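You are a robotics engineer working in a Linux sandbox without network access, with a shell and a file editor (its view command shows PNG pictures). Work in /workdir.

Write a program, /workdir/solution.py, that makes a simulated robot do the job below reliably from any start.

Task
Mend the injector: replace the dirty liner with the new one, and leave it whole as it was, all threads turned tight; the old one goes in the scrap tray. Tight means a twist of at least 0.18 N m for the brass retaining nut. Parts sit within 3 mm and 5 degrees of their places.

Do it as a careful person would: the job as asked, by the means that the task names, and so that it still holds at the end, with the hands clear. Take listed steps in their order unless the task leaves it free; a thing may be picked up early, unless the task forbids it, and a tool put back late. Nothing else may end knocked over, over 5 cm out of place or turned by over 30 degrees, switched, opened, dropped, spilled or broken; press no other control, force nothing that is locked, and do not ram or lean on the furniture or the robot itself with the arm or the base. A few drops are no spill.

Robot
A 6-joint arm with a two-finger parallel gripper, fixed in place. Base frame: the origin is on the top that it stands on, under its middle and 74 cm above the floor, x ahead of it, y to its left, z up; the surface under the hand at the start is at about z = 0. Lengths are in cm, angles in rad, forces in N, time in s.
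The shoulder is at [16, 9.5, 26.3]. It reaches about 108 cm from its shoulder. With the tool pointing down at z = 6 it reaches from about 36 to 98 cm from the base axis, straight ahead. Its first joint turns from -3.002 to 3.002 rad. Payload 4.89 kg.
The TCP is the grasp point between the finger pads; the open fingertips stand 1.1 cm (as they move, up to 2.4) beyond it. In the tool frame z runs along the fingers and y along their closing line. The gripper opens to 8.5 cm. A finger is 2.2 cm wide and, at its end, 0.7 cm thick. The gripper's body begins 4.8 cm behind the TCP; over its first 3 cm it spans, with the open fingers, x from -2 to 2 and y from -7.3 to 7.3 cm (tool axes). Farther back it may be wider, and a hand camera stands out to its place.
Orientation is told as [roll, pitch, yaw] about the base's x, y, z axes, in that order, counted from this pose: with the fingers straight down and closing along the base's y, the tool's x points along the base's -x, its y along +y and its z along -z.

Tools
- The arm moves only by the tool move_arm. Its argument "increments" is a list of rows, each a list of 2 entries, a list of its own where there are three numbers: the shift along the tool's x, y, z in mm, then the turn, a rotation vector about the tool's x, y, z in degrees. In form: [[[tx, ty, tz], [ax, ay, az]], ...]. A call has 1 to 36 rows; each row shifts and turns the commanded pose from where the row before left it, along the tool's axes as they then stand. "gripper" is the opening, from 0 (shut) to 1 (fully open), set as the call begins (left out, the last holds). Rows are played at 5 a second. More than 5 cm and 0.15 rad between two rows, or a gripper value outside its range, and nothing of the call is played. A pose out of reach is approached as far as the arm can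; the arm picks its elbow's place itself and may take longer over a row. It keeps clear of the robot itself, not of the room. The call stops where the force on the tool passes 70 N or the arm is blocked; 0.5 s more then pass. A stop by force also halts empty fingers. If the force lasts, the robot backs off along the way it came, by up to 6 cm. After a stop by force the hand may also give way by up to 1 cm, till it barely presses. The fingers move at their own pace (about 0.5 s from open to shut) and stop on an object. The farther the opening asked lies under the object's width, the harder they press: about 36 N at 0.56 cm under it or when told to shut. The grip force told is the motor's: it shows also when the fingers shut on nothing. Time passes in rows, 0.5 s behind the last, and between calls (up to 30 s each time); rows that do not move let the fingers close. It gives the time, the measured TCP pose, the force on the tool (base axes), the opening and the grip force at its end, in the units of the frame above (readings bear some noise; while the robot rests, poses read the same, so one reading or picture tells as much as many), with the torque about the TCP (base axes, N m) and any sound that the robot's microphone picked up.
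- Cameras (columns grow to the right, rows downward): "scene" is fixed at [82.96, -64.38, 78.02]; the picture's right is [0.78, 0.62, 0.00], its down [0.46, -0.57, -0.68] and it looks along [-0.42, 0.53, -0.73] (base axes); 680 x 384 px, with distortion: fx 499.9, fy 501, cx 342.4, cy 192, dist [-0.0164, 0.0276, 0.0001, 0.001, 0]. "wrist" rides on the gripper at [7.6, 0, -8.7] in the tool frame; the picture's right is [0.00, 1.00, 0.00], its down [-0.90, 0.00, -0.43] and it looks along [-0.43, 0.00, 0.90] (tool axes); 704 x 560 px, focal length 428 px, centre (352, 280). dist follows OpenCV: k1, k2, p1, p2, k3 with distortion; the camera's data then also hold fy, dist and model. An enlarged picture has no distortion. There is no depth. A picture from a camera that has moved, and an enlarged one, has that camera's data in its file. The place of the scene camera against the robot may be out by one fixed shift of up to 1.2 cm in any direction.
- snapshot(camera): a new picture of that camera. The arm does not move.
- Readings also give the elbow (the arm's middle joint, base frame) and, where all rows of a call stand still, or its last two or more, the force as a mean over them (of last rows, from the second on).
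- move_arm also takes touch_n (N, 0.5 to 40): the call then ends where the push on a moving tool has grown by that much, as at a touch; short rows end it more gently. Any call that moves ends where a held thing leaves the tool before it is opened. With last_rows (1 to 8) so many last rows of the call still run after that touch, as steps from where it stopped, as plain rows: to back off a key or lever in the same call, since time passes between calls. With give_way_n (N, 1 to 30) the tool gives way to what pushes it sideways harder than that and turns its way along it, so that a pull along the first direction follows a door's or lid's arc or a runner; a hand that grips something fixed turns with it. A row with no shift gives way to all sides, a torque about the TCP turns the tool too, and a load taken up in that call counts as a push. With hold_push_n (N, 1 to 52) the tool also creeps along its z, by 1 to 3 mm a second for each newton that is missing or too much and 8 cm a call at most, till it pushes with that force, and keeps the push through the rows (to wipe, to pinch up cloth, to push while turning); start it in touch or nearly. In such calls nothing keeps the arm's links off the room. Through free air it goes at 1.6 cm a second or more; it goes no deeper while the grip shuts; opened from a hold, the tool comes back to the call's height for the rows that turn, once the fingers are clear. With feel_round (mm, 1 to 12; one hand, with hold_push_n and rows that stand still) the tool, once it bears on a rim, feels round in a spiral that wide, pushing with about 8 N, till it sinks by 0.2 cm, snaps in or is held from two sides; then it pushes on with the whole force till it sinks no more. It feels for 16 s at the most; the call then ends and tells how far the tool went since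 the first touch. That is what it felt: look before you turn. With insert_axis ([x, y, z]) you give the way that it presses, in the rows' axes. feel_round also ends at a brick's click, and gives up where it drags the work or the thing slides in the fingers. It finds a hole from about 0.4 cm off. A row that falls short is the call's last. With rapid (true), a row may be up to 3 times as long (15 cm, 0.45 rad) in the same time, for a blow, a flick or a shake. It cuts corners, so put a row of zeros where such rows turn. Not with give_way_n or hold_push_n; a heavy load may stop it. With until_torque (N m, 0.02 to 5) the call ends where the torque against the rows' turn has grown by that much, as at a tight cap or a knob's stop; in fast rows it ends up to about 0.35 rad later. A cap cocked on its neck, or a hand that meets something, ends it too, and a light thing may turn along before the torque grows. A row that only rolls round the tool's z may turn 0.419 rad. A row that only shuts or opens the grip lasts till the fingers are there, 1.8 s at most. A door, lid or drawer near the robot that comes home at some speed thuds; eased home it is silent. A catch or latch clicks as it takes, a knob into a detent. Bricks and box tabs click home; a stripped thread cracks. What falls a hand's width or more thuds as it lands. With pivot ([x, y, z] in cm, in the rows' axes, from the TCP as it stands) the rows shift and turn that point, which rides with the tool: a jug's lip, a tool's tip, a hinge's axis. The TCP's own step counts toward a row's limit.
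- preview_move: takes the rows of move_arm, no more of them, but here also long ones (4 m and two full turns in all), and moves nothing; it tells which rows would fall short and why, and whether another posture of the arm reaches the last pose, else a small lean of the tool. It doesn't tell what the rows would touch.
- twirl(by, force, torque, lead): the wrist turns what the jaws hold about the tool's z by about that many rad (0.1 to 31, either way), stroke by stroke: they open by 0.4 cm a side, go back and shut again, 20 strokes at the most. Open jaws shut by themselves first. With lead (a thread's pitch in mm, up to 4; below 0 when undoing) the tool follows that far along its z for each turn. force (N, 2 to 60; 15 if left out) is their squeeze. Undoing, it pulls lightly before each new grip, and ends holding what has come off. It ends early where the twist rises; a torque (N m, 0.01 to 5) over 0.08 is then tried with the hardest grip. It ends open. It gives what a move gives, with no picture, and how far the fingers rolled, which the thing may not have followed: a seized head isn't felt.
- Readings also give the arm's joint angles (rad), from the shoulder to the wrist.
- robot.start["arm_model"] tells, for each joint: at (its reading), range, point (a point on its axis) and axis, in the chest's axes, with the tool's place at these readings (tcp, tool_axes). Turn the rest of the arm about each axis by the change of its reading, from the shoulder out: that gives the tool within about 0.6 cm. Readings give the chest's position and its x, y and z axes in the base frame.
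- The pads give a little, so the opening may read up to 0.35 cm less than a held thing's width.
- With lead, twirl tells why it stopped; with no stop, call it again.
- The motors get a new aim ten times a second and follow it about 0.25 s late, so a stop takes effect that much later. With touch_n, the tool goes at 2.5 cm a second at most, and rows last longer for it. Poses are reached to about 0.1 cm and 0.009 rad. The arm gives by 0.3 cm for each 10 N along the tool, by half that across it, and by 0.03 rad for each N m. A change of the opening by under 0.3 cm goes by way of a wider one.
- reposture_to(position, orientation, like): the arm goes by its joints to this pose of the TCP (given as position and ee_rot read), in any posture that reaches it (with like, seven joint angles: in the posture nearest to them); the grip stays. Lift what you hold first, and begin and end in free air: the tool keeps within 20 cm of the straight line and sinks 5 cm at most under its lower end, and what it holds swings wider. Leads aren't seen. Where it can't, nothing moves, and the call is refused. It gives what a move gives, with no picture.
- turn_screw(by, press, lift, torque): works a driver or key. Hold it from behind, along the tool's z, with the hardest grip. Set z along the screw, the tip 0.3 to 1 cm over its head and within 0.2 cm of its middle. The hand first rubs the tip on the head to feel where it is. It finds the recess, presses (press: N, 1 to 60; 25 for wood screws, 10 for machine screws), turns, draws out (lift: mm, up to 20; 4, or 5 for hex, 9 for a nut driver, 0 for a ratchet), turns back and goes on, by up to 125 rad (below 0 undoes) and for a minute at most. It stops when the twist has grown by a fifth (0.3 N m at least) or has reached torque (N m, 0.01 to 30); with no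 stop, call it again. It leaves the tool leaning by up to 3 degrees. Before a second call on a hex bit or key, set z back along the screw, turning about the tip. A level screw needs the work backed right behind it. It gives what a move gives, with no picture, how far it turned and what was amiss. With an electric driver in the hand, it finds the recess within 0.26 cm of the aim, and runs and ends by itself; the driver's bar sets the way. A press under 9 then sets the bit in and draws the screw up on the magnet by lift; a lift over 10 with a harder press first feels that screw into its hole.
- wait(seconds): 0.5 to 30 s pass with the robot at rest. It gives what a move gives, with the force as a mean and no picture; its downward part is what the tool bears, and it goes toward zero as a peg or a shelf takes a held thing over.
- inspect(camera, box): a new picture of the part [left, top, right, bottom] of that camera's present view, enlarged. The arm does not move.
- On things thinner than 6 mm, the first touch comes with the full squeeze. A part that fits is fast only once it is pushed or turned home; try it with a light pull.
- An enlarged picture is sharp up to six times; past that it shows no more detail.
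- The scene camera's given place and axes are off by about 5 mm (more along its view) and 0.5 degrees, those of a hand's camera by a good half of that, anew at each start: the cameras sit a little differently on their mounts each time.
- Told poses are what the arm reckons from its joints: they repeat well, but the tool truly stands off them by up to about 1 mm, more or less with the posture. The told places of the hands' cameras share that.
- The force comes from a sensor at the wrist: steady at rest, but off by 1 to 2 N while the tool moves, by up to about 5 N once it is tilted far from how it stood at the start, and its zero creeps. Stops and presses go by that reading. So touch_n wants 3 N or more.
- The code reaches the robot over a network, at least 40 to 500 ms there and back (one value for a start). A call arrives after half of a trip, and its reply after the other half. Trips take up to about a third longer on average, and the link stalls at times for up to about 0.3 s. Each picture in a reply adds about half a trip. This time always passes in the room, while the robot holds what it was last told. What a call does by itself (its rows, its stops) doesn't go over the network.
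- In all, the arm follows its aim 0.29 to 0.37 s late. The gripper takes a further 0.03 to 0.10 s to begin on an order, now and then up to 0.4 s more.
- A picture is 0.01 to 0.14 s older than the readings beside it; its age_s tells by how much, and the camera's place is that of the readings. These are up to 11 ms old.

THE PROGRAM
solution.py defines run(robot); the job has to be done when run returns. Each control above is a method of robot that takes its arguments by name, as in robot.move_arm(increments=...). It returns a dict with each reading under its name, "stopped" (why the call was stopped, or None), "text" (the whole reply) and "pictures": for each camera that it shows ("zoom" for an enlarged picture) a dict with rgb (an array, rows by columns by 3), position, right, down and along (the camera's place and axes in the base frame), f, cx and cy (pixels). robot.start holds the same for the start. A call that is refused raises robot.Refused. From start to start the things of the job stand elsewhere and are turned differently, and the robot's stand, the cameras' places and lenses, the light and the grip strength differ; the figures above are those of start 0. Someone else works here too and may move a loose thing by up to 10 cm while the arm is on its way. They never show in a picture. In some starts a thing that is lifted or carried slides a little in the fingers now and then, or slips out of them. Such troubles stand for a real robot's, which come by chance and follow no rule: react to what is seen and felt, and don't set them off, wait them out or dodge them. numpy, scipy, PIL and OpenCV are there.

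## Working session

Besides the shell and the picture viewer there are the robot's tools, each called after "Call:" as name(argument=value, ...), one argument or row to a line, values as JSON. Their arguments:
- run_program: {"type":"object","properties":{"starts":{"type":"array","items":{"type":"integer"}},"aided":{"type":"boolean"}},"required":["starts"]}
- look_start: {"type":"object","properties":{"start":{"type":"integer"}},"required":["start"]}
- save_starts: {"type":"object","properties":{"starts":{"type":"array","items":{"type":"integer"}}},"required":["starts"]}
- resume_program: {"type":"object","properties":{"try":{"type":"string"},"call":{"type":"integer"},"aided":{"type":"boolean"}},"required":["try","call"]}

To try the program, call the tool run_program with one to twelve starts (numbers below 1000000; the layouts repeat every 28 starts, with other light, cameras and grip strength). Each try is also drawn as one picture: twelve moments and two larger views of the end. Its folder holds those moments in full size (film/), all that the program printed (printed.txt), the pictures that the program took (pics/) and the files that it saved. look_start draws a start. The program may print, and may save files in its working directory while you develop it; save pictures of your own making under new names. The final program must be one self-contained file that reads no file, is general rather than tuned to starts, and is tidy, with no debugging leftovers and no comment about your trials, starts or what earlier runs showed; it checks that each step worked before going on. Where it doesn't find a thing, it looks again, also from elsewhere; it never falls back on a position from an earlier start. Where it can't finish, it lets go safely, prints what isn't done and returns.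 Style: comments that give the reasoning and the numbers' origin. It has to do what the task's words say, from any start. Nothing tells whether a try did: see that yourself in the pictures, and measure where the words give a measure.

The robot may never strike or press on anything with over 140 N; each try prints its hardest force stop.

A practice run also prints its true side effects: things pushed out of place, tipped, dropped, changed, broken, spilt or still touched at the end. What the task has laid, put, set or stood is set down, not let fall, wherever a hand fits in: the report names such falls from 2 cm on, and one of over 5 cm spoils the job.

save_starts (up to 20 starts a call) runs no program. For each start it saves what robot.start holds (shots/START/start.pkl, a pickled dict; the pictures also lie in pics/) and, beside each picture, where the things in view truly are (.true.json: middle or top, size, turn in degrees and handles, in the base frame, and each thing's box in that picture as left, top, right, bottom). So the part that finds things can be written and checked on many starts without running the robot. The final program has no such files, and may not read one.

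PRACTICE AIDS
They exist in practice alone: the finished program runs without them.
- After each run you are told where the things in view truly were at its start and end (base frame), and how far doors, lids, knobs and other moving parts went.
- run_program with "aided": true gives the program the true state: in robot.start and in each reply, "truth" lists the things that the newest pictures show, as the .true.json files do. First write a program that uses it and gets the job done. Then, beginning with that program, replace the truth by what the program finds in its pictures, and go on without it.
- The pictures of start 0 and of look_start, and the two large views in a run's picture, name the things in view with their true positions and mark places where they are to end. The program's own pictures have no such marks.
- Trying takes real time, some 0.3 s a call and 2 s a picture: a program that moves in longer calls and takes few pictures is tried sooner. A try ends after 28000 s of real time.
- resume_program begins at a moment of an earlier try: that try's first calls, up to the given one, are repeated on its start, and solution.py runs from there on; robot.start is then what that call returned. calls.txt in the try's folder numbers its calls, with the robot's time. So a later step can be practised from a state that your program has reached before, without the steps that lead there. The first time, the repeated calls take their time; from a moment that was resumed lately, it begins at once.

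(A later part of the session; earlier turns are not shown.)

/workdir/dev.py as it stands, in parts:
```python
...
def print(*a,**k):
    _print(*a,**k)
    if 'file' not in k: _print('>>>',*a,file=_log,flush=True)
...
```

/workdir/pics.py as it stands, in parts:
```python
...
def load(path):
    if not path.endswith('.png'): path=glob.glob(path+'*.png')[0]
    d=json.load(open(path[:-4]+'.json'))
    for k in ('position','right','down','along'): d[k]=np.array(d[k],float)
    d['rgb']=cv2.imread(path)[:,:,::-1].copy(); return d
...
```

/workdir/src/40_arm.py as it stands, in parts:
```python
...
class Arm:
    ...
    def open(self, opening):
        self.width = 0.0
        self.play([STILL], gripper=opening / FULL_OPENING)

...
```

```bash
cd /workdir && cat src/70_job.py
```

```text
# ---------------------------------------------------------- handling the parts

LEAN_BACK, LEAN_OVER = -0.75, 0.95      # at which the camera, or the wrist, nears the top
LEANS = (-0.75, -0.5, -0.25, 0.0, 0.25, 0.5, 0.7, 0.85)


class Handler(Scout):
    """Picks the parts up however they lie, sets them down and fits them on."""

    def __init__(self, robot):
        super().__init__(robot)
        self.looked = None      # the held part's pose in the tool frame as the camera saw it

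    def take(self, shape, pose, p, axes, opening=None):
        """Comes down to a grip from a little above it and shuts the fingers."""
        arm, opening = self.arm, opening or shape.opening
        if apart(arm.aim, p) > 1.5 or np.trace(arm.aim_axes.T @ axes) < 2.99:
            self.travel(p + 4 * UP, axes, opening)
        else:
            arm.move(at_height(p, max(arm.aim[2], p[2] + 1)), axes, opening=opening)
        if arm.move(p, step=0.5, touch=6):
            raise Trouble(f'the fingers met something beside the {shape.name}')
        arm.settle(0 * X, p)
        self.grip(shape, pose)
        self.looked = self.see_grasp()

    def grip(self, shape, pose):
        self.arm.grip(shape.width, shape.name)
        self.held, self.grasp = shape, pose.seen_from(self.arm.p, self.arm.axes)
        self.lost.discard(shape)
        # The flat pads have centred the part and squared it to themselves.
        self.grasp.foot[1] = self.grasp.axis[1] = 0
        self.bench.clouds.pop(shape.name, None)
        self.arm.ease()

    def release(self):
        shape, pose = self.held, self.held_pose()
        self.held, self.places[shape] = None, pose
        self.arm.open(shape.opening)
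        return pose

    def see_grasp(self, leeway=1):
        """The held part's pose in the tool frame as one picture shows it, and its score."""
        arm, shape, pose = self.arm, self.held, self.held_pose()
        _, y, z = arm.axes.T
        view = arm.zoom(pose.at(0.6 * shape.length), 5.0 + 0.2 * shape.length)
        freedom = (shifts(0.12 * leeway, UP) + shifts(0.08 * leeway, np.cross(y, UP))
                   + shifts(0.02, y) + turns(0.015 * leeway, y))
        return fit(shape, [view], pose, freedom, arm.p + 1.6 * z).seen_from(arm.p, arm.axes)

    def check_grasp(self):
        """Follows a part that has slid between the pads.

        One picture tells depth poorly, so what counts is whether the part's ends have
        moved across the line of sight since the last look.
        """
        before, now = self.looked, self.see_grasp(3)
        if now.score < 0.6 * before.score:
            self.arm.pause()
            self.arm.check_hold()
            return
        moves = [norm(np.cross(now.at(z) - before.at(z), unit(before.at(z) - CAMERA))[1:2])
                 for z in (0, self.held.length)]
        if max(moves) > 0.18:
            change = X + UP     # the pads leave no play across them
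            self.grasp = Pose(self.grasp.foot + change * (now.foot - before.foot),
                              unit(self.grasp.axis + change * (now.axis - before.axis)))
            self.looked = now

    def lean_upright(self):
        """The lean of the hand at which the held part stands upright."""
        return np.arctan2(self.grasp.axis[0], -self.grasp.axis[2])

    def placing(self, point, target, lean):
        """Options that bring a point of the held part to a target, at each yaw."""
        return [(0, target - axes @ self.grasp.at(point), axes)
                for axes in (hand_axes(yaw, lean) for yaw in self.yaws(target))]

    def pull_off(self, clear):
        """Draws the held part straight up till its foot is over a height."""
        for _ in range(4):
            if not self.arm.shift((clear + 0.5 - self.held_pose().foot[2]) * UP, step=0.5, touch=7):
                return
            self.arm.ease()
        raise Trouble(f'the {self.held.name} sticks')

    def grips(self, shape, pose, floor, erect):
        """Options for gripping a part.  One that lies is gripped aslant, to be stood up."""
        tilt = np.arccos(np.clip(pose.axis[2], -1, 1))
        yaws, waists = self.yaws(pose.foot), [shape.waist]
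        if 0.15 < tilt < np.pi - 0.15:
            yaws = np.arctan2(pose.axis[1], pose.axis[0]) + np.array([0, np.pi])
            # A liner may be taken anywhere below its O-ring, to be laid where there is room.
            waists += [3.9, 2.5, 1.0] * (shape.width < 1)
        for yaw, waist, lean in product(yaws, waists, LEANS):
            axes = hand_axes(yaw, lean)
            towards_top = 1 if pose.axis @ heading(yaw) >= 0 or tilt > 3 else -1
            left = lean - towards_top * tilt        # the lean at which it will be upright
            if tilt < 0.15:
                p = pose.at(shape.hold - fingertips(shape.width))
                cost = 4 * abs(left)
            elif lean * towards_top >= -0.5:
                # The pads' lowest corner goes beside the part's waist, 0.12 cm over the top.
                p = pose.at(waist)
                p[2] = max(p[2] - (0.8 if tilt > 3 else shape.width / 2 + 0.15), floor) + 0.12
                stands = LEAN_BACK <= left <= LEAN_OVER and waist == shape.waist
                cost = abs(left) + 10 * (not stands) if erect else 1.5 * abs(lean)
            else:
                continue
            tip = axes @ np.array([-1.1 * np.clip(lean / 0.8, -1, 1), 0, fingertips(shape.width)])
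            yield cost, p - at_height(tip, lowest(axes, shape.width)[0]), axes

    def pick_up(self, shape, erect=True):
        """Finds a part, grips it however it lies and lifts it clear of what is round it."""
        for _ in range(4):
            pose = self.locate(shape)
            floor = self.bench.support(pose.at(shape.length / 2))
            options = list(self.grips(shape, pose, floor, erect))
            without = [shape.name, 'injector'] if self.on_injector(pose) else [shape.name]
            if pose.axis[2] <= 0.99:
                self.lost.add(shape)    # a lying part may roll at any touch
            for opening in (shape.opening, shape.width + 0.7):
                with suppress(NoWay):
                    p, axes = self.choose(options, opening, without, floor, least=0.05)
                    self.take(shape, pose, p, axes, opening)
                    rise = SOCKET - LINER_SPARE if shape is LINER else 1.0
                    self.pull_off(shape.entry if self.on_injector(pose) else pose.foot[2] + rise)
                    return
            self.nudge(shape, pose, floor)
        raise Trouble(f'the fingers can not get round the {shape.name}')

    def nudge(self, shape, pose, floor):
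        """Pushes a part by 4 cm with the shut fingers, to where it has more room."""
        body, middle = self.bench.clouds[shape.name], pose.at(shape.length / 2)
        obstacles = self.bench.obstacles(middle, [shape.name], floor)
        nearest, options = KDTree(obstacles), []
        for way, lean, turn in product(ring(1.0, 0, 16), (0.0, 0.4), np.arange(4) * np.pi / 2):
            room = [nearest.query(body + s * way)[0].min() for s in range(5)]
            axes = hand_axes(np.arctan2(way[1], way[0]) + turn, lean)
            p = middle + (((body - middle) @ way).min() - 1.4) * way - fingertips(0) * axes[:, 2]
            p[2] = max(floor + 0.15, middle[2] - 0.4) - lowest(axes, 0)[0]
            if min(room) > min(room[0], 0.6) - 0.15 and clearance(obstacles, p + 4 * way, axes, 0):
                options.append((lean - 2 * min(room[-1], 3), p, axes, way))
        p, axes, way = self.choose(options, 0, floor=floor, least=0.05)
        self.lost.add(shape)
        self.travel(p, axes, 0)
        self.arm.shift(4.3 * way, step=0.4, touch=4)
        self.arm.shift(3 * UP - 0.3 * way, touch=GUARD)

    def free_spots(self):
        """Bare places near the stand, with most room and furthest from tall things first."""
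        bench = self.bench
        free = ~bench.unseen
        for slab, (middle, yaw) in bench.slabs.items():
            free &= slab.outside(bench.cells - middle, yaw) > 0
        cells = bench.cells[::3, ::3]
        room, elbow_room = bench.room(free)[::3, ::3], bench.room(~bench.tall())[::3, ::3]
        for pose in (pose for shape, pose in self.places.items() if shape.name in bench.clouds):
            room = np.minimum(room, np.linalg.norm(cells - at_height(pose.foot, 0), axis=2) - 3)
        reach = np.linalg.norm(cells, axis=2)
        cost = (np.linalg.norm(cells - at_height(self.seat, 0), axis=2) - 3 * np.minimum(room, 6)
                - 0.4 * np.minimum(elbow_room, 22) + 0.5 * np.maximum(48 - reach, 0))
        usable = (room > 4) & (reach > 40) & (reach < 85)
        return cells[usable][np.argsort(cost[usable])]

    def find_room(self, height, lean):
        """Takes the held part's middle over a spot that is seen to be bare now."""
        taken = []
        for spot in self.free_spots()[:600:6]:
            if len(taken) < 4 and all(apart(spot, other) > 6 for other in taken):
                with suppress(NoWay):
                    # A part that is laid gets its top outwards, where the wrist will need room.
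                    outwards = unit(at_height(spot - self.seat, 0))
                    options = [(-4 * outwards @ axes @ self.grasp.axis, p, axes) for _, p, axes
                               in self.placing(self.held.length / 2, spot + height * UP, lean)]
                    p, axes = self.choose(options, self.held.opening)
                    self.travel(at_height(p, self.over_all(axes)), axes)
                    view = self.arm.snapshot()
                    if view.sample(view.bare(), grid(spot, 2.5, 0.5)).mean() > 0.6:
                        return spot, p, axes
                    self.take_in(view, spot)
                taken.append(spot)
        raise Trouble(f'there is no room for the {self.held.name}')

    def park(self):
        """Sets the held part down on the bare top: upright if the grip allows, else lying."""
        arm, shape = self.arm, self.held
        upright = self.lean_upright()
        stands = LEAN_BACK - 0.05 < upright < LEAN_OVER + 0.05 and shape.width > 1
        turn = 0 if stands else -np.copysign(np.pi / 2, upright)
        height = shape.length / 2 if stands else shape.width / 2
        spot, p, axes = self.find_room(height, upright + turn)
        self.travel(p + 2.5 * UP, axes)
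        self.check_grasp()
        axes = hand_axes(yaw_of(axes), self.lean_upright() + turn)
        arm.move(spot + (height + 1.0) * UP - axes @ self.grasp.at(shape.length / 2), axes)
        if not arm.shift(-2.0 * UP, step=0.2, touch=4):
            raise Trouble(f'the {shape.name} met no work top')
        pose = self.release()
        self.remember(shape, Pose(at_height(pose.foot, 0), UP) if stands else pose)
        arm.shift(-2 * axes[:, 2] + 2 * UP)

    def fetch(self, shape):
        """Gets a part into a grip that is fit for putting it on, by as many steps as it takes."""
        for _ in range(5):
            if not self.held:
                self.pick_up(shape)
            lean, pads = self.lean_upright(), fingertips(shape.width) * UP
            by_its_top = (pads - self.grasp.foot) @ self.grasp.axis > 6.0
            if abs(lean) < 0.3 or by_its_top and LEAN_BACK - 0.05 < lean < LEAN_OVER + 0.05:
                return
            self.park()
        raise Trouble(f'the {shape.name} can not be stood up')

    def fit_on(self):
        """Lowers the held part along the injector's axis till it rests where it belongs."""
        arm, shape = self.arm, self.held
        options = self.placing(0, at_height(self.seat, shape.home), self.lean_upright())
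        _, axes = self.choose(options, shape.opening, without=['injector'])
        # Pads that hold a liner aslant meet the injector first; it slides the last bit alone.
        slack = 0.7 if shape is LINER else 0.25
        # If a try ends on a rim, the next ones go round the aim, a chamfer's width off.
        offsets = np.vstack([np.zeros((2, 3)), ring(0.15, 0, 6), ring(0.3, 0, 10)])
        for attempt, offset in enumerate(offsets):
            if attempt % 6 == 0:
                self.locate_stand(axes)
            self.check_grasp()
            axes = hand_axes(yaw_of(axes), self.lean_upright())
            target = at_height(self.seat + offset, shape.entry + 0.6)
            arm.move(target - axes @ self.grasp.foot, axes)
            arm.settle(self.grasp.foot, target)
            for push in (4, 6):
                arm.shift((shape.home - 0.6 - self.held_pose().foot[2]) * UP, step=0.2, touch=push)
                height = self.held_pose().foot[2]
                if height < shape.home + slack:
                    return
                if height > shape.entry - 0.4:
                    break
                arm.settle(self.grasp.foot, target, tries=2)
            self.pull_off(shape.entry + 0.2)
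        raise Trouble(f'the {shape.name} does not go on')


# -------------------------------------------------------------------- the job

# N m.  0.18 is asked, a reading may be 0.04 off, and the stand starts to turn at about 0.6.
TWIST_ENOUGH, TWIST_SOUGHT = 0.25, 0.33


class Job(Handler):
    def __init__(self, robot):
        super().__init__(robot)
        self.nut_height = NUT_TIGHT     # of its foot while it is on the thread
        self.nut_at_start = None        # and as the camera saw it before it was undone

    def is_off(self, shape):
        """Whether a part that slipped on its way out has landed clear of the injector."""
        if shape in self.lost:
            self.locate(shape)
        return shape in self.places and not self.on_injector(self.places[shape])

    def see_nut(self):
        """The height of the nut on the injector, as a look from just above the cap tells it."""
        self.locate_stand(hand_axes(bearing(self.seat) - WRIST_TURN + 0.1), NUT.opening)
        view = self.arm.zoom(self.seat + 1.5 * UP, 7.0)
        return fit(NUT_ON, [view], Pose(at_height(self.seat, NUT_TIGHT), UP),
                   shifts(0.04, X, Y) + shifts(0.3, UP)).foot[2]

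    def grip_nut(self, wrist):
        """Takes the nut on the injector from above, with the last joint at this angle."""
        arm, axes = self.arm, hand_axes(bearing(self.seat) - wrist)
        # A side load at the end of a stroke means that the stand may have been dragged.
        centred = self.held and norm(arm.force[:2]) < 3.5
        if self.held:
            self.release()
        if not centred:
            self.locate_stand(axes, NUT.opening)
        nut = Pose(at_height(self.seat, self.nut_height), UP)
        if centred:
            arm.move(nut.at(NUT.hold), hand_axes(yaw_of(arm.aim_axes)))
            arm.roll(wrist - arm.wrist)
            arm.settle(0 * X, self.seat, tries=2)
            self.grip(NUT, nut)
        else:
            self.take(NUT, nut, nut.at(NUT.hold), axes)

    def remove_nut(self):
        """Unscrews the nut in strokes of the wrist, lifts it over the head and parks it."""
        arm = self.arm
        if not self.held:
            if self.is_off(NUT):
                return
            self.nut_at_start = self.nut_at_start or self.see_nut()
            for _ in range(7):
                self.grip_nut(WRIST_TURN - 0.1)
                if self.nut_height < NUT_FREE:
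                    # A push of about 3 N steadies the stand.  In the last turn a pull of as
                    # much frees the nut as soon as the thread ends.
                    arm.shift((0.1 if self.nut_height > NUT_FREE - PITCH else -0.1) * UP)
                    self.screw(-WRIST_TURN - arm.wrist, step=0.3, until_torque=0.5)
                if self.nut_height > NUT_FREE - 0.05:
                    if not arm.shift(0.8 * UP, step=0.15, touch=6):
                        break
                    self.nut_height = NUT_FREE - 0.05
            else:
                raise Trouble('the nut does not come off')
            self.nut_height = NUT_FREE
            self.looked = self.see_grasp()
            self.pull_off(NUT.entry)
        self.park()

    def screw(self, angle, **options):
        """Turns the nut and follows its thread; tells whether the twist ended the stroke."""
        before = self.arm.wrist
        ended = self.arm.roll(angle, PITCH * angle / (2 * np.pi), **options)
        self.nut_height -= PITCH * (self.arm.wrist - before) / (2 * np.pi)
        self.nut_height = np.clip(self.nut_height, NUT_TIGHT, NUT_FREE)
        return ended

    def remove_head(self):
        """Lifts the head off, with its green cap as tight on it as it was, and parks it."""
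        if not self.held:
            if self.is_off(HEAD):
                return
            self.top = HEAD
            options = [(0, self.seat + HEAD.hold * UP, hand_axes(a)) for a in self.yaws(self.seat)]
            _, axes = self.choose(options, HEAD.opening, without=['injector'])
            self.locate_stand(axes, HEAD.opening)
            self.take(HEAD, Pose(self.seat, UP), self.seat + HEAD.hold * UP, axes)
            self.top = LINED
            self.pull_off(HEAD.entry)
        self.park()

    def draw_liner(self):
        """Pulls the dirty liner out with the hand leaning back, so that it can be laid flat."""
        self.top = LINED
        tip = np.array([0.4, 0, fingertips(LINER.width)])
        options = [(0, self.seat + 0.5 * UP - axes @ tip, axes)
                   for axes in (hand_axes(a, -0.35) for a in self.yaws(self.seat))]
        _, axes = self.choose(options, LINER.opening, without=['injector'])
        self.locate_stand(hand_axes(yaw_of(axes)), LINER.opening)
        p = self.seat + 0.5 * UP - axes @ tip
        self.arm.move(p + 4 * UP, axes)
        self.take(OLD_LINER, Pose(at_height(self.seat, LINER_HOME), UP), p, axes)
        self.top = BORE
        self.pull_off(SEAT)

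    def scrap_liner(self):
        """Lays the dirty liner in the middle of the tray, as flat as the grip allows."""
        arm = self.arm
        if not self.held:
            if not self.is_off(OLD_LINER):
                self.draw_liner()
            elif self.in_tray(self.places[OLD_LINER]):
                return
            else:
                self.pick_up(OLD_LINER, erect=False)
        upright = self.lean_upright()
        flat = min(wrap(upright + np.pi / 2), wrap(upright - np.pi / 2),
                   key=lambda lean: abs(lean - 0.4))
        for _ in range(3):
            middle, tray_yaw = self.bench.slabs[TRAY]
            options = []
            for yaw in tray_yaw + np.arange(12) * np.pi / 6:
                for lean in np.clip(flat, LEAN_BACK, LEAN_OVER) * np.array([1, 0.9, 0.8]):
                    axes = hand_axes(yaw, lean)
                    p = at_height(middle - axes @ self.grasp.at(3.9), TRAY.floor + self.hang(axes))
                    options.append((8 * abs(flat - lean) + abs(np.sin(yaw - tray_yaw)), p, axes))
            p, axes = self.choose(options, LINER.opening, floor=TRAY.floor)
            self.travel(at_height(p, self.over_all(axes)), axes)
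            if not self.take_in(arm.snapshot(), middle, TRAY):
                self.find_slab(TRAY)
            if apart(middle, self.bench.slabs[TRAY][0]) < 1.0:
                break
        self.travel(p + 1.2 * UP, axes)
        # A liner that meets the floor aslant swings flat between the pads.
        arm.move(at_height(p, TRAY.floor + 0.1 - lowest(axes, LINER.width)[0]), step=0.2, touch=3)
        laid = self.release()
        arm.shift(-4 * axes[:, 2] + 2 * UP)
        mark = at_height(laid.at(OLD_LINER.mark), TRAY.floor + 0.35)
        seen = patch(OLD_LINER, arm.zoom(mark, 14.0), mark)
        if seen is None or TRAY.outside(seen - middle, tray_yaw) > -1.0:
            self.lost.add(OLD_LINER)
            raise Trouble('the dirty liner does not show in the tray')

    def in_tray(self, liner):
        middle, yaw = self.bench.slabs[TRAY]
        return all(TRAY.outside(end - middle, yaw) < 0.3 and end[2] < TRAY.height
                   for end in (liner.foot, liner.at(LINER.length)))

    def sits(self, shows):
        """Whether the injector's top looks as it should with a part in its place."""
        pose = self.look_closely(shows, self.seat, hand_axes(yaw_of(self.arm.aim_axes)))
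        # The camera looks aslant, so a part that stands 0.3 cm too high seems 0.2 cm aside.
        return pose is not None and apart(pose.foot, self.seat) < 0.2

    def refit(self, shape, shows):
        """Puts a liner or the head into place, unless it slipped right into it."""
        if shape in self.lost and self.sits(shows):
            self.lost.discard(shape)
            return
        self.fetch(shape)
        self.fit_on()
        self.release()
        self.lost.add(shape)    # till it is seen to sit
        self.arm.shift(3 * UP)
        if not self.sits(shows):
            raise Trouble(f'the {shape.name} does not sit in its place')
        self.lost.discard(shape)

    def insert_liner(self):
        self.refit(LINER, RELINED)
        self.top = LINED

    def refit_head(self):
        self.refit(HEAD, HEAD)
        self.top = HEAD

    def refit_nut(self):
        self.fetch(NUT)
        self.fit_on()
        self.top, self.nut_height = CAP, NUT_FREE

    def draw_up(self, idle):
        """Turns the seated nut on in small steps and gives the greatest twist that it took.

        The pads of a weak grip creep round the nut instead; the twist then has a peak every
        0.52 rad, at each corner of the knurl.
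        """
        arm, peak = self.arm, 0.0
        for _ in range(20):
            if peak >= TWIST_SOUGHT or arm.wrist > WRIST_TURN + 0.15:
                break
            self.screw(0.04)
            peak = max(peak, arm.twist - idle)
        return peak

    def tighten(self):
        """Screws the nut down in strokes, draws it up to the twist and sees that it is down."""
        arm = self.arm
        for _ in range(10):
            if not self.held or arm.wrist > 0:
                self.grip_nut(0.1 - WRIST_TURN)
            idle = arm.twist
            arm.shift(-0.05 * UP)
            # The stop comes 0.35 s late and the twist grows by 1.7 N m a radian, so the
            # stroke that may end the thread goes at 0.4 rad a second.
            step = 0.25 if self.nut_height - PITCH > NUT_TIGHT + 0.05 else 0.08
            if self.screw(WRIST_TURN - arm.wrist, step=step, until_torque=0.1):
                twist = self.draw_up(idle)
                if twist >= TWIST_ENOUGH:
                    break
        else:
            raise Trouble('the nut does not get tight')
        self.release()
        if self.see_nut() > self.nut_at_start + 0.25:
            # A whole turn too high: it has jammed on its thread and has to start anew.
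            self.places.pop(NUT)
            self.remove_nut()
            self.refit_nut()
            raise Trouble('the nut jammed before it was down')
        print(f'The nut is tight at {twist:.2f} N m.')

    def recover(self, trouble):
        """Gets the hand free after a mishap; a part that is safe in the fingers stays there."""
        arm = self.arm
        if self.held:
            shape, pose = self.held, self.held_pose()
            caught = self.on_injector(pose) and pose.foot[2] < shape.entry
            if caught or isinstance(trouble, Slipped):
                self.held, self.places[shape] = None, pose
                self.lost.add(shape)
                arm.open(shape.opening)
        with suppress(Trouble):
            arm.move(at_height(arm.aim, max(arm.aim[2], self.over_all(arm.axes))), touch=GUARD)

    def give_up(self):
        """Sets down what the hand holds and takes the hand out of the way."""
        for _ in range(2):
            try:
                if self.held:
                    self.park()
                self.arm.move(at_height(self.arm.aim, HIGH), touch=GUARD)
                return
            except (Trouble, self.robot.Refused) as trouble:
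                self.recover(trouble)

    def work(self):
        steps = [('finding the things', self.survey),
                 ('taking the nut off', self.remove_nut),
                 ('taking the head off', self.remove_head),
                 ('scrapping the dirty liner', self.scrap_liner),
                 ('putting the new liner in', self.insert_liner),
                 ('putting the head back', self.refit_head),
                 ('putting the nut back', self.refit_nut),
                 ('tightening the nut', self.tighten)]
        for number, (name, step) in enumerate(steps):
            for _ in range(4):
                try:
                    step()
                    break
                except (Trouble, self.robot.Refused) as trouble:
                    print(f'While {name}: {trouble}.')
                    self.recover(trouble)
            else:
                self.give_up()
                print('Not done:', ', '.join(name for name, _ in steps[number:]))
                return
        self.arm.move(at_height(self.arm.aim, 25.0))
        print('The injector is mended.')


def run(robot):
    Job(robot).work()
```

```bash
cd /workdir && cat dev.py drop.py plan.py sh.py t6.py ed.py; wc -l mock.py
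```

```text
# ---------------- dev hooks
import functools, traceback, sys
np.set_printoptions(precision=2, suppress=True, linewidth=200)
_log=open('log.txt','w'); _truth={}; _n=[0]; _t=[0]
def L(*a): print(*a,file=_log,flush=True)
_print=print
def print(*a,**k):
    _print(*a,**k)
    if 'file' not in k: _print('>>>',*a,file=_log,flush=True)
class Spy:
    def __init__(s,r): s.r=r; s.start=r.start; s.Refused=r.Refused
    def __getattr__(s,name):
        def call(**k):
            r=getattr(s.r,name)(**k); _n[0]+=1; _t[0]=r.get('time_s',_t[0])
            for t in r.get('truth') or []: _truth[t['name']]=t
            if name=='move_arm':
                rows=np.array(k['increments']); o={a:(round(b,3)) for a,b in k.items() if a!='increments'}
                ex=[l for l in r['text'].split('\n') if l.split(':')[0] not in ('time_s','position','ee_rot','contact_force','mean force','wrist_torque','finger_gap','grasp_force','joint angles','elbow','chest position','chest axes',"joints allow a turn about the tool's z of")]
                L(f"  #{_n[0]} t{r['time_s']} n{len(rows)} d{rows[:,0].sum(0).round(1)} r{rows[:,1].sum(0).round(0)} {o} p{r['position']} rot{r['ee_rot']} F{r.get('mean force',r['contact_force'])} Tz{r['wrist_torque'][2]} gap{r['finger_gap']} gf{r['grasp_force']} j6 {r['joint angles'][-1]}",[e[:110] for e in ex] or '')
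            elif name=='preview_move':
                if 'would fall short' in r['text']: L(f'  #{_n[0]} preview',r['text'][:120])
            else: L(f'  #{_n[0]} {name}')
            return r
        return call
def _fmt(x):
    if isinstance(x,Pose): return f'Pose({x.foot},{x.axis},{x.score:.2f})'
    if isinstance(x,Shape): return x.name
    if isinstance(x,np.ndarray): return str(x) if x.size<7 else 'M'
    if isinstance(x,(tuple,list)): return '('+','.join(map(_fmt,x))+')' if len(x)<5 else f'[{len(x)}]'
    if isinstance(x,float): return f'{x:.2f}'
    return type(x).__name__ if isinstance(x,(View,Job)) else str(x)
def _wrap(f,name,after=None):
    @functools.wraps(f)
    def g(*a,**k):
        r=f(*a,**k)
        L(f'{name} -> {_fmt(r)}',after(*a) if after else ''); return r
    return g
def _tr(*names): return ' '.join(f"TRUE {n} {_truth[n]['centre']} tilt {_truth[n].get('tilt')} yaw {_truth[n].get('yaw')}" for n in _truth if any(m in n for m in names) and 'centre' in _truth[n])
_key=lambda sh:{'brass nut':'nut','septum head':'septum head','injector':'stand'}.get(sh.name,sh.name)
_fit=fit
def fit(shape,views,guess,freedom,pivot=None,seeds=4):
    r=_fit(shape,views,guess,freedom,pivot,seeds)
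    if seeds>1: L('    fit',shape.name,_fmt(r),'guess',guess.foot,_tr(_key(shape)))
    return r
any_pose=_wrap(any_pose,'any_pose',lambda sh,*a:_tr(_key(sh)))
spot_slab=_wrap(spot_slab,'spot_slab',lambda v,sl,*a:sl.name+' '+_tr(sl.name)); spot_injector=_wrap(spot_injector,'spot_injector'); candidates=_wrap(candidates,'candidates')
Job.calibrate=_wrap(Job.calibrate,'calibrate',lambda j:f'mount {np.array2string(j.arm.mount,precision=4)} seat {j.seat}')
_g=lambda j,*a:f'{j.held.name} grasp {np.array2string(j.grasp.foot,precision=3)} {np.array2string(j.grasp.axis,precision=3)}'
Job.check_grasp=_wrap(Job.check_grasp,'check_grasp',_g); Job.grip=_wrap(Job.grip,'grip',_g)
_sg=Job.see_grasp
def _see(j,*a):
    r=_sg(j,*a); L('see_grasp',j.held.name,np.array2string(r.foot,precision=3),np.array2string(r.axis,precision=3),round(r.score,2)); return r
Job.see_grasp=_see
mounting=_wrap(mounting,'mounting'); Job.see_nut=_wrap(Job.see_nut,'see_nut')
for _m in ('survey','remove_nut','remove_head','scrap_liner','insert_liner','refit_head','refit_nut','tighten'):
    if hasattr(Job,_m): setattr(Job,_m,_wrap(getattr(Job,_m),'=== '+_m))
_run=run
def run(robot):
    try: _run(Spy(robot))
    except Exception: L(traceback.format_exc()); _print('CRASH',traceback.format_exc()[-200:])

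# ---------------- deliberate drops (practice only)
def _install(plan):
    _mv=Arm.move; st={'step':None,'job':None,'done':set()}
    _rng=np.random.default_rng(SEED[0])
    for m in ('remove_nut','remove_head','scrap_liner','insert_liner','refit_head','refit_nut','tighten'):
        def mk(f,m):
            def g(j): st['step'],st['job']=m,j; return f(j)
            return g
        setattr(Job,m,mk(getattr(Job,m),m))
    def move(arm,p,axes=None,**k):
        j=st['job']
        if j and j.held and st['step'] in plan and st['step'] not in st['done'] and apart(arm.aim,p)>6 and not k:
            st['done'].add(st['step']); ax=arm.aim_axes if axes is None else axes
            way=path(arm.aim,arm.aim_axes,p,ax,0.5); q,a=way[int(_rng.random()*len(way))]
            _mv(arm,q,a); L('DROP',j.held.name,q)
            arm.play([STILL],gripper=(arm.width+0.5)/8.5); arm.play([STILL]*2,gripper=0.0); arm.check_hold()
        return _mv(arm,p,axes,**k)
    Arm.move=move
SEED=[0]; _run2=run
def run(robot):
    SEED[0]=int(robot.start['pictures']['wrist']['rgb'].sum())+SALT
    r=np.random.default_rng(SEED[0]); plan=PLAN(r); L('PLAN',plan); _install(plan); _run2(robot)
SALT=0
PLAN=lambda r:list(r.choice(['remove_nut','remove_head','scrap_liner','insert_liner','refit_head','refit_nut'],3,replace=False))
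import sys,re
# sh.py run from_marker to_marker [max]  -> compact log
L=open(f'runs/{sys.argv[1]}/log.txt').read().split('\n')
f=lambda m,d:(next((i for i,l in enumerate(L) if (l.startswith(f'  {m} ') if m[0]=='#' else m in l)),d))
a,b=f(sys.argv[2],0),f(sys.argv[3],len(L))
for l in L[a:b+1][:int(sys.argv[4]) if len(sys.argv)>4 else 999]:
    l=re.sub(r"\['stopped in row (\d+): (.{0,40}).*",r'STOP\1 \2',l); l=re.sub(r' +',' ',l).replace(', ',' ').replace("'",'').replace('{} ','').replace('r[0. 0. 0.] ','').replace('d[0. 0. 0.] ','').replace('[ ','[')
    l=re.sub(r' t\d+\.\d+','',l); l=re.sub(r'gf\S+ ','',l); l=re.sub(r'rot\[-?0\.0\d* -?0\.0\d* (\S+)\]',r'y\1',l)
    print(l[:220])
import sys,glob,time,re
exec(''.join(open(f).read() for f in sorted(glob.glob('src/[0-9]*.py'))))
from pics import load
np.set_printoptions(precision=2,suppress=True,linewidth=200)
V={'septum head':dict(CAP=CAP,HEAD=HEAD),'injector':dict(BORE=BORE,LINED=LINED),'brass nut':dict(NUT=NUT),'new liner':dict(SPARE=SPARE)}
def cases(d):
    fs=sorted(glob.glob(d+'/pics/*.png'))[2:]; n=-1; mount=None; L=open(d+'/log.txt').read().split('\n')
    for i,l in enumerate(L):
        if re.match(r'  #\d+ (inspect|snapshot)',l): n+=1
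        m=re.match(r'calibrate -> None mount \[(.*?)\]',l)
        if m: mount=np.array(m[1].split(),float)
        m=re.match(r'    fit (.*) Pose\(\[(.*?)\],\[(.*?)\],(.*?)\) guess \[(.*?)\]',l)
        if m and mount is not None and not L[i+1].startswith('see_grasp') and m[1] in V:
            yield m[1],View(load(fs[n]),mount),np.array(m[2].split(),float),float(m[4]),np.array(m[5].split(),float),fs[n]
if __name__=='__main__':
  res={}
  for d in sorted(glob.glob('runs/014_*')):
    for name,v,foot,score,guess,f in cases(d):
        k,sh=min(V[name].items(),key=lambda kv:abs(edge_scores(kv[1],Pose(foot,UP),[v],foot+kv[1].mark*UP,np.zeros((1,6)),0.015)[0]-score))
        m=foot+sh.mark*UP; s=unit(v.eye-m)
        p=fit(sh,[v],Pose(foot,UP),shifts(0.05,X,Y)+shifts(0.25,s),seeds=2)
        q=v.on_level(v.pixel(p.at(sh.mark)),m[2])
        res.setdefault(k,[]).append([score,p.score,100*(p.foot-foot)@s/norm(v.eye-m),10*apart(q,foot)])
  for k,r in res.items():
    r=np.array(r); print(k,len(r),'mean',r.mean(0),'sd',r.std(0),'min',r.min(0),'max',r.max(0))
def sub(f,*pairs):
    s=open('src/'+f).read()
    for a,b in zip(pairs[::2],pairs[1::2]):
        assert s.count(a)==1,(f,s.count(a),a)
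        s=s.replace(a,b)
    open('src/'+f,'w').write(s)
def between(f,a,b,new):
    s=open('src/'+f).read(); assert s.count(a)==1,(a,s.count(a)); i=s.index(a); j=s.index(b,i+1) if b else len(s)
    open('src/'+f,'w').write(s[:i]+new+s[j:])
107 mock.py
```

```bash
cd /workdir && cat pics.py mont.py mock.py; for s in 20 22 23 31; do echo "== $s"; grep -n "any_pose\|DROP\|>>>" runs/016_start$s/log.txt | cut -c1-230; done
```

```text
import json,cv2,numpy as np,glob
def load(path):
    if not path.endswith('.png'): path=glob.glob(path+'*.png')[0]
    d=json.load(open(path[:-4]+'.json'))
    for k in ('position','right','down','along'): d[k]=np.array(d[k],float)
    d['rgb']=cv2.imread(path)[:,:,::-1].copy(); return d
def rect(p,c,z,half,res):
    g=np.arange(-half,half,res); X,Y=np.meshgrid(c[0]+g,c[1]-g)
    d=np.stack([X,Y,X*0+z],-1)-p['position']; w=d@p['along']
    return cv2.remap(p['rgb'],(p['cx']+p['f']*(d@p['right'])/w).astype('f4'),(p['cy']+p['f']*(d@p['down'])/w).astype('f4'),1)
import sys,cv2,numpy as np
# usage: mont.py out cols scale files...
out,cols,sc=sys.argv[1],int(sys.argv[2]),float(sys.argv[3])
ims=[]
for f in sys.argv[4:]:
    im=cv2.imread(f); im=cv2.resize(im,None,fx=sc,fy=sc,interpolation=cv2.INTER_AREA)
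    p=f.split('/')
    cv2.putText(im,(p[-3][:14]+' ' if len(p)>3 else '')+p[-1][:-4],(4,14),0,.45,(0,0,255),1); ims.append(im)
h=max(i.shape[0] for i in ims); w=max(i.shape[1] for i in ims)
ims=[cv2.copyMakeBorder(i,0,h-i.shape[0],0,w-i.shape[1],0) for i in ims]
while len(ims)%cols: ims.append(ims[0]*0)
cv2.imwrite(out,np.vstack([np.hstack(ims[i:i+cols]) for i in range(0,len(ims),cols)]))
# offline logic test: kinematic mock, vision replaced by truth
import sys,glob
exec(''.join(open(f).read() for f in sorted(glob.glob('src/[0-9]*.py'))))
np.set_printoptions(precision=2,suppress=True)
class Ref(Exception): pass
class W:
    Refused=Ref
    def __init__(s,seed,slip):
        s.rng=np.random.default_rng(seed); s.slip=slip
        s.p=np.array([43.,-20,29]); s.R=DOWN.copy(); s.gap=8.5; s.j6=bearing(s.p); s.seat=np.array([49.,-25,SEAT]); s.t=0
        s.slabs={STAND:(at_height(s.seat,0),0.),BOARD:(np.array([67.,-26,0]),.1),TRAY:(np.array([30.,-25,0]),.2)}
        s.parts={NUT:Pose(at_height(s.seat,NUT_TIGHT),UP),HEAD:Pose(s.seat,UP),OLD_LINER:Pose(at_height(s.seat,LINER_HOME),UP),LINER:Pose(np.array([67,-25.4,1.]),UP)}
        s.held=None; s.turn=0; s.tz=0; s.start=s.reply(); s.start['pictures']={'wrist':s.pic()}; s.calls=0; s.slips=0
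    def pic(s):
        A=s.R@CAMERA_AXES
        return dict(rgb=np.full((56,70,3),(90,120,160),np.uint8),f=10,cx=35,cy=28,position=s.p+s.R@CAMERA,right=A[:,0],down=A[:,1],along=A[:,2])
    def reply(s,stopped=None):
        return {'position':s.p.copy(),'ee_rot':Rotation.from_matrix(s.R@DOWN).as_euler('xyz'),'contact_force':[0,0,0],'wrist_torque':[0,0,s.tz],'finger_gap':s.gap,'joint angles':[s.j6],'stopped':stopped,'text':''}
    def snapshot(s,camera): return {'pictures':{camera:s.pic()}}
    def inspect(s,camera,box): return {'pictures':{'zoom':s.pic()}}
    def preview_move(s,increments):
        assert len(increments)<=36; return {'text':''}
    def floor(s,p): return max([k.floor for k,(m,y) in s.slabs.items() if k.outside(p-m,y)<0],default=0)
    def low(s,sh,po):
        r=(sh.width/2)*norm(po.axis[:2]); return min(po.foot[2],po.at(sh.length)[2])-r
    def drop(s,rand):
        sh=s.held; po=s.parts[sh]; s.held=None; s.tz=0
        if apart(po.foot,s.seat)<.5 and po.axis[2]>.95 and po.foot[2]<sh.entry+.2:
            s.parts[sh]=Pose(at_height(s.seat,sh.home if sh is not NUT else NUT_TIGHT+min(max(s.turn,0),19.5)/32.5),UP); return
        c=po.at(sh.length/2); ax=po.axis
        if rand:
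            while True:
                c=po.at(sh.length/2)+s.rng.normal(size=3)*4
                if apart(c,s.seat)>(6 if sh.width<1 else 4.5): break
            ax=heading(s.rng.uniform(0,7))
            if sh is NUT: ax=[UP,-UP,ax][s.rng.integers(3)]
            if sh is HEAD: ax=[UP,ax,ax][s.rng.integers(3)]
        else:
            fall=s.low(sh,po)-s.floor(c)
            if fall>.3: print('   FALL',sh.name,fall)
        if abs(ax[2])>.95: ax=np.sign(ax[2])*UP; z=sh.length/2
        else: ax=unit(at_height(ax,0)); z=sh.width/2+.1*(sh is not NUT)
        s.parts[sh]=Pose(at_height(c,s.floor(c)+z)-ax*sh.length/2,ax)
        if rand: print('   slip',sh.name,s.parts[sh].foot,ax)
    def move_arm(s,increments,gripper=None,touch_n=None,until_torque=None):
        s.calls+=1; assert 1<=len(increments)<=36
        if gripper is not None:
            assert 0<=gripper<=1; g=gripper*8.5
            if s.held and g>s.held.width: s.drop(False)
            if not s.held:
                before,s.gap=s.gap,g
                for sh,po in sorted(s.parts.items(),key=lambda kv:-kv[0].width):
                    q=po.seen_from(s.p,s.R); tip=fingertips(sh.width)
                    cov=[z for z in np.arange(0,sh.length,.05) if abs(q.at(z)[0])<1.1 and tip-3.8<q.at(z)[2]<tip and abs(q.at(z)[1])<.8]
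                    if cov and g<sh.width<before:
                        s.held=sh; s.gap=sh.width; s.q=q
                        if sh.width<1 and min(cov)<6.55 and max(cov)>6.1: print('   ORING',min(cov),max(cov))
                        if len(cov)<12 or (sh is HEAD and min(cov)<.4): print('   POOR GRIP',sh.name,min(cov),max(cov))
                        break
        for d,r in increments:
            d=np.array(d)/10; r=np.radians(r)
            assert norm(d)<=5 and norm(r)<=(.419 if norm(r[:2])<1e-6 else .15),(d,r)
            n=int(norm(d)/.05)+1 if touch_n else 1; dw=s.R@d/n; s.t+=max(.2,norm(d)/2.5 if touch_n else 0)
            for _ in range(n):
                p0,R0=s.p,s.R; s.p=s.p+dw; s.R=s.R@turned(r/n)
                dj=wrap(bearing(s.p)-yaw_of(s.R)-s.j6); s.j6+=dj; assert abs(s.j6)<3.05,s.j6
                tip=s.p[2]+lowest(s.R,s.gap).min()
                hit=tip<s.floor(s.p+s.R[:,2]*2)-.02
                if hit and not touch_n: print('   HAND HITS',tip)
                if not s.held and s.gap<.1 and abs(dw[2])<1e-6 and touch_n:
                    for sh,po in s.parts.items():
                        t=s.p+s.R[:,2]*2.3
                        if po.foot[2]<3.5 and tip<1.6 and min(apart(t,po.at(z)) for z in np.linspace(0,sh.length,12))<1.1+sh.width/2:
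                            c=po.at(sh.length/2); s.parts[sh]=Pose(po.foot+dw+(s.floor(c+dw)-s.floor(c))*UP,po.axis)
                if s.held:
                    sh=s.held; po=s.q.carried_by(s.p,s.R); on=apart(po.foot,s.seat)<.3 and po.axis[2]>.95 and po.foot[2]<sh.entry
                    if on and sh is NUT and po.foot[2]<NUT_FREE+.15:
                        if norm(r)>.01:
                            s.turn=min(s.turn-dj,19.5); s.tz=max(-s.turn*1.7,0) if dj>0 else 0
                            if until_torque and s.tz>until_torque: return s.reply('torque')
                        if s.turn<19.4 and dw[2]>0 and touch_n: hit=True
                        if dw[2]<0 and touch_n and po.foot[2]<NUT_FREE: hit=True
                    elif on: hit|=po.foot[2]<sh.home and dw[2]<0
                    elif s.low(sh,po)<s.floor(po.foot)-.02 and dw[2]<0: hit=True
                    if not(hit and touch_n): s.parts[sh]=po
                    if not on and s.low(sh,po)>3 and s.rng.random()<s.slip/n and s.slips<3:
                        s.slips+=1; s.drop(True); s.gap=0; return s.reply('left')
                if hit and touch_n: s.p,s.R=p0,R0; return s.reply('touch')
        s.t+=.7; return s.reply()
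base={'brass nut':NUT,'septum head':HEAD,'new liner':LINER,'dirty liner':OLD_LINER}
def standing(shape,view,foot):
    po=w.parts[base[shape.name]] if shape.name in base else Pose(w.seat,UP)
    if shape is RELINED and apart(w.parts[LINER].foot,w.seat)>.3: return None
    return Pose(po.foot.copy(),UP,.6) if po.axis[2]>.99 and norm(po.foot-foot)<2.5 else None
def fit(shape,views,guess,freedom,pivot=None,seeds=4): 
    po=w.parts[base[shape.name]] if shape.name in base else guess; return Pose(po.foot.copy(),po.axis.copy(),.6)
def patch(shape,view,mark): return w.parts[base[shape.name]].at(shape.mark)
def any_pose(shape,views,*a): return fit(shape,views,None,None)
def candidates(shape,a,b): return [w.parts[shape].at(shape.mark)]
def spot_injector(view): return w.seat.copy()
def spot_slab(view,slab,near,least): return w.slabs[slab]
View.bare=lambda s:np.ones(s.rgb.shape[:2],np.float32)
if __name__=='__main__':
  for seed in range(int(sys.argv[1]),int(sys.argv[2])):
    w=W(seed,float(sys.argv[3])); print('--',seed); run(w)
    ok=[apart(w.parts[k].foot,w.seat)<.3 for k in (LINER,HEAD,NUT)]+[TRAY.outside(w.parts[OLD_LINER].at(3.9)-w.slabs[TRAY][0],w.slabs[TRAY][1])<0]
    print('  ',all(ok),w.calls,round(w.t))
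== 20
165:DROP dirty liner [ 40.83 -29.66  19.13]
168:>>> While scrapping the dirty liner: the part slipped from the fingers.
188:any_pose -> Pose([ 46.44 -28.     9.45],[-0.2   0.17 -0.97],0.36) TRUE dirty liner [39.5, -30.5, 1.1] tilt 78 yaw 68.0
203:any_pose -> Pose([ 46.17 -27.62   9.86],[-0.18  0.08 -0.98],0.34) TRUE dirty liner [39.5, -30.5, 1.1] tilt 78 yaw 68.0
216:>>> While scrapping the dirty liner: the fingers shut to 0.0 cm, not on the dirty liner.
235:any_pose -> Pose([ 46.39 -27.96   9.12],[-0.21  0.15 -0.97],0.36) TRUE dirty liner [39.5, -30.5, 1.1] tilt 78 yaw 68.0
250:any_pose -> Pose([ 46.11 -27.64   9.88],[-0.18  0.08 -0.98],0.34) TRUE dirty liner [39.5, -30.5, 1.1] tilt 78 yaw 68.0
263:>>> While scrapping the dirty liner: the fingers shut to 0.0 cm, not on the dirty liner.
282:any_pose -> Pose([ 46.42 -27.97   9.19],[-0.21  0.15 -0.97],0.36) TRUE dirty liner [39.5, -30.5, 1.1] tilt 78 yaw 68.0
297:any_pose -> Pose([ 46.12 -27.63  10.05],[-0.18  0.08 -0.98],0.34) TRUE dirty liner [39.5, -30.5, 1.1] tilt 78 yaw 68.0
304:>>> While scrapping the dirty liner: the fingers shut to 0.0 cm, not on the dirty liner.
307:>>> Not done: scrapping the dirty liner, putting the new liner in, putting the head back, putting the nut back, tightening the nut
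== 22
164:DROP dirty liner [ 48.55 -19.46  19.11]
167:>>> While scrapping the dirty liner: the part slipped from the fingers.
187:any_pose -> Pose([ 50.52 -13.15   1.65],[ 0.87 -0.49  0.  ],0.37) TRUE dirty liner [54.4, -15.4, 1.7] tilt 90 yaw -120.0
202:any_pose -> Pose([ 53.8  -15.23   4.74],[ 0.03  0.06 -1.  ],0.39) TRUE dirty liner [54.4, -15.4, 1.7] tilt 90 yaw -120.0
217:any_pose -> Pose([ 51.06 -13.44   1.87],[ 0.87 -0.5  -0.04],0.44) TRUE dirty liner [54.4, -15.4, 1.7] tilt 90 yaw -120.0
224:>>> While scrapping the dirty liner: the fingers shut to 0.96 cm, not on the dirty liner.
243:any_pose -> Pose([ 50.29 -13.18   1.65],[ 0.88 -0.47  0.  ],0.36) TRUE dirty liner [54.4, -15.4, 1.7] tilt 90 yaw -118.0
258:any_pose -> Pose([ 50.79 -13.44   1.23],[ 0.88 -0.46  0.11],0.36) TRUE dirty liner [54.4, -15.4, 1.7] tilt 90 yaw -118.0
265:>>> While scrapping the dirty liner: the fingers shut to 0.0 cm, not on the dirty liner.
282:any_pose -> Pose([65.61 -6.63  0.14],[-0.92  0.39  0.  ],0.34) TRUE dirty liner [62.5, -5.3, 0.4] tilt 88 yaw -111.0
298:any_pose -> Pose([58.27 -3.6   0.39],[ 0.93 -0.36 -0.1 ],0.34) TRUE dirty liner [62.5, -5.3, 0.4] tilt 88 yaw -111.0
316:any_pose -> Pose([58.28 -3.44 -0.16],[ 0.91 -0.4   0.07],0.34) TRUE dirty liner [62.5, -5.3, 0.4] tilt 88 yaw -111.0
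317:>>> While scrapping the dirty liner: there is no clear way for the hand.
320:>>> Not done: scrapping the dirty liner, putting the new liner in, putting the head back, putting the nut back, tightening the nut
== 23
152:DROP dirty liner [ 36.68 -27.81  19.07]
155:>>> While scrapping the dirty liner: the part slipped from the fingers.
175:any_pose -> Pose([ 35.14 -29.     0.23],[ 0.61 -0.79  0.04],0.39) TRUE dirty liner [38.1, -32.7, 0.4] tilt 88 yaw -143.0
190:any_pose -> Pose([ 35.14 -28.96   0.17],[ 0.61 -0.79  0.06],0.36) TRUE dirty liner [38.1, -32.7, 0.4] tilt 88 yaw -143.0
203:>>> While scrapping the dirty liner: the fingers shut to 0.95 cm, not on the dirty liner.
222:any_pose -> Pose([ 39.72 -35.28   0.66],[-0.54  0.82 -0.19],0.35) TRUE dirty liner [38.0, -32.8, 0.4] tilt 88 yaw -144.0
232:any_pose -> Pose([ 46.4  -28.49   9.04],[-0.21  0.23 -0.95],0.34) TRUE dirty liner [38.0, -32.8, 0.4] tilt 88 yaw -144.0
247:any_pose -> Pose([ 46.42 -27.91   9.1 ],[-0.21  0.15 -0.97],0.34) TRUE dirty liner [38.0, -32.8, 0.4] tilt 88 yaw -144.0
257:>>> While scrapping the dirty liner: the fingers shut to 0.0 cm, not on the dirty liner.
276:any_pose -> Pose([ 46.27 -27.66   9.71],[-0.18  0.1  -0.98],0.28) TRUE dirty liner [38.0, -32.8, 0.4] tilt 88 yaw -144.0
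286:any_pose -> Pose([ 35.04 -29.01   0.32],[ 0.6  -0.8  -0.02],0.39) TRUE dirty liner [38.0, -32.8, 0.4] tilt 88 yaw -144.0
301:any_pose -> Pose([ 35.08 -29.     0.2 ],[ 0.6  -0.8   0.06],0.37) TRUE dirty liner [38.0, -32.8, 0.4] tilt 88 yaw -144.0
309:>>> While scrapping the dirty liner: the fingers shut to 0.95 cm, not on the dirty liner.
312:>>> Not done: scrapping the dirty liner, putting the new liner in, putting the head back, putting the nut back, tightening the nut
== 31
174:DROP dirty liner [23.45 39.23 19.08]
177:>>> While scrapping the dirty liner: the part slipped from the fingers.
199:any_pose -> Pose([21.63 41.36  1.95],[ 0.23 -0.05  0.97],0.28) TRUE dirty liner [21.7, 34.0, 0.4] tilt 88 yaw 101.0
209:any_pose -> Pose([18.55 33.46  0.51],[ 0.98  0.2  -0.03],0.34) TRUE dirty liner [21.7, 34.0, 0.4] tilt 88 yaw 101.0
230:any_pose -> Pose([26.51 35.17 -0.07],[-0.98 -0.2   0.03],0.34) TRUE dirty liner [21.7, 34.0, 0.4] tilt 88 yaw 101.0
235:>>> While scrapping the dirty liner: the fingers met something beside the dirty liner.
260:any_pose -> Pose([26.52 35.04  0.3 ],[-0.98 -0.18 -0.02],0.35) TRUE dirty liner [21.7, 34.0, 0.4] tilt 88 yaw 101.0
279:any_pose -> Pose([18.63 33.54  0.21],[ 0.98  0.2  -0.03],0.36) TRUE dirty liner [21.7, 34.0, 0.4] tilt 88 yaw 101.0
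284:>>> While scrapping the dirty liner: the fingers met something beside the dirty liner.
309:any_pose -> Pose([26.52 35.11  0.08],[-0.98 -0.19  0.01],0.35) TRUE dirty liner [21.7, 34.0, 0.4] tilt 88 yaw 101.0
328:any_pose -> Pose([23.37 34.18  3.4 ],[-0.24  0.04 -0.97],0.35) TRUE dirty liner [21.7, 34.0, 0.4] tilt 88 yaw 101.0
334:any_pose -> Pose([22.37 37.65  6.01],[0.05 1.   0.07],0.33) TRUE dirty liner [21.7, 34.0, 0.4] tilt 88 yaw 101.0
339:>>> While scrapping the dirty liner: the fingers met something beside the dirty liner.
342:>>> Not done: scrapping the dirty liner, putting the new liner in, putting the head back, putting the nut back, tightening the nut
```

```bash
cd /workdir && python3 -c "
import json,glob
f=sorted(glob.glob('shots/0/pics/*true.json'))
print(f)
d=json.load(open(f[0]))
for t in (d if isinstance(d,list) else d.get('things',d)): print(json.dumps(t)[:330])
"; ls runs/016_start22/ ; ls runs/016_start22/pics | tail -30 | tr '\n' ' '
```

```text
['shots/0/pics/000_scene.true.json', 'shots/0/pics/000_wrist.true.json']
{"name": "new liner", "centre": [67.0, -19.4, 4.9], "size": [1.0, 1.0, 7.8], "yaw": 0.0, "tilt": 0, "foot_top_z": [1.0, 8.9], "box": [429, 275, 436, 294]}
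{"name": "septum head", "centre": [49.0, -19.0, 10.6], "size": [2.3, 2.3, 3.6], "yaw": 0.0, "tilt": 0, "foot_top_z": [8.8, 12.4], "box": [343, 210, 354, 221]}
{"name": "green septum cap", "centre": [49.0, -19.0, 12.3], "size": [1.7, 1.7, 1.0], "yaw": 0.0, "tilt": 0, "foot_top_z": [11.8, 12.8], "box": [343, 203, 353, 214]}
{"name": "brass retaining nut", "centre": [49.0, -19.0, 9.1], "size": [3.6, 3.6, 1.6], "yaw": 0.0, "tilt": 0, "foot_top_z": [8.3, 9.9], "box": [338, 211, 359, 231]}
{"name": "inj scrap", "top": [32.1, -19.4, 0.4], "size": [13.4, 9.4], "yaw": 10.0}
{"name": "injector stand", "centre": [49.0, -19.0, 4.4], "size": [13.0, 10.0, 8.8], "yaw": 0.0, "tilt": 0, "foot_top_z": [0.0, 8.8], "box": [304, 212, 391, 286]}
{"name": "scrap tray", "centre": [32.1, -19.4, 1.2], "size": [14.0, 10.0, 2.4], "yaw": 10.0, "tilt": 0, "foot_top_z": [0.0, 2.4], "box": [239, 177, 321, 238]}
{"name": "liner board", "centre": [67.0, -20.0, 2.2], "size": [11.0, 8.0, 4.4], "yaw": 0.0, "tilt": 0, "foot_top_z": [0.0, 4.4], "box": [387, 272, 466, 341]}
{"name": "injector leaflet", "centre": [68.6, 2.7, 13.3], "size": [42.0, 19.3, 26.5], "yaw": -16.0, "tilt": 0, "foot_top_z": [0.0, 26.5], "box": [389, 55, 678, 338]}
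{"name": "teal t-shirt", "centre": [30.9, 10.8, 5.4], "corners": [[34.4, -0.2, 2.0], [38.8, 20.2, 6.9], [23.2, 22.3, 1.7], [23.9, 0.9, 1.6]], "top_z": 15.1, "own_corners": [[22.7, 13.8, 0.6], [26.1, 12.0, 0.5], [23.2, 6.0, 3.0], [23.5, 6.1, 0.5]], "lies_open": 0.11, "neck": [33.4, 11.2, 9.6], "box": [316, 67, 419, 155]}
{"name": "white laundry tub", "centre": [32.0, 11.0, 3.8], "size": [23.0, 28.0, 7.5], "yaw": 0.0, "tilt": 0, "foot_top_z": [0.0, 7.5], "box": [295, 65, 440, 185]}
calls.txt
film
film.png
log.txt
pics
printed.txt
solution.py
279_zoom.json 279_zoom.png 283_zoom.json 283_zoom.png 284_wrist.json 284_wrist.png 288_zoom.json 288_zoom.png 293_zoom.json 293_zoom.png 298_zoom.json 298_zoom.png 302_zoom.json 302_zoom.png 303_wrist.json 303_wrist.png 307_zoom.json 307_zoom.png 313_zoom.json 313_zoom.png 317_zoom.json 317_zoom.png 321_zoom.json 321_zoom.png 322_wrist.json 322_wrist.png 329_zoom.json 329_zoom.png 334_zoom.json 334_zoom.png 
```

```bash
cd /workdir && cat > ex.py <<'E'
# list examine pairs of a run: (files, mount, truth line)
import sys,glob,re,numpy as np
def pairs(d):
    fs=sorted(glob.glob(d+'/pics/*.png'))[2:]; n=-1; mount=None
    for l in open(d+'/log.txt'):
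        if re.match(r'  #\d+ (inspect|snapshot)',l): n+=1
        m=re.match(r'calibrate -> None mount \[(.*?)\]',l)
        if m: mount=np.array(m[1].split(),float)
        if l.startswith('any_pose'): yield fs[n-1:n+1],mount,l.strip()
if __name__=='__main__':
    for d in sys.argv[1:]:
        for f,m,l in pairs(d): print(*f)
E
python3 mont.py my/m.jpg 4 0.55 $(python3 ex.py runs/016_start22 | sed -n '1p;3p;6p') $(python3 ex.py runs/016_start23 | sed -n '1p') $(python3 ex.py runs/016_start31 | sed -n '2p;3p')
```

```text
(no output)
```

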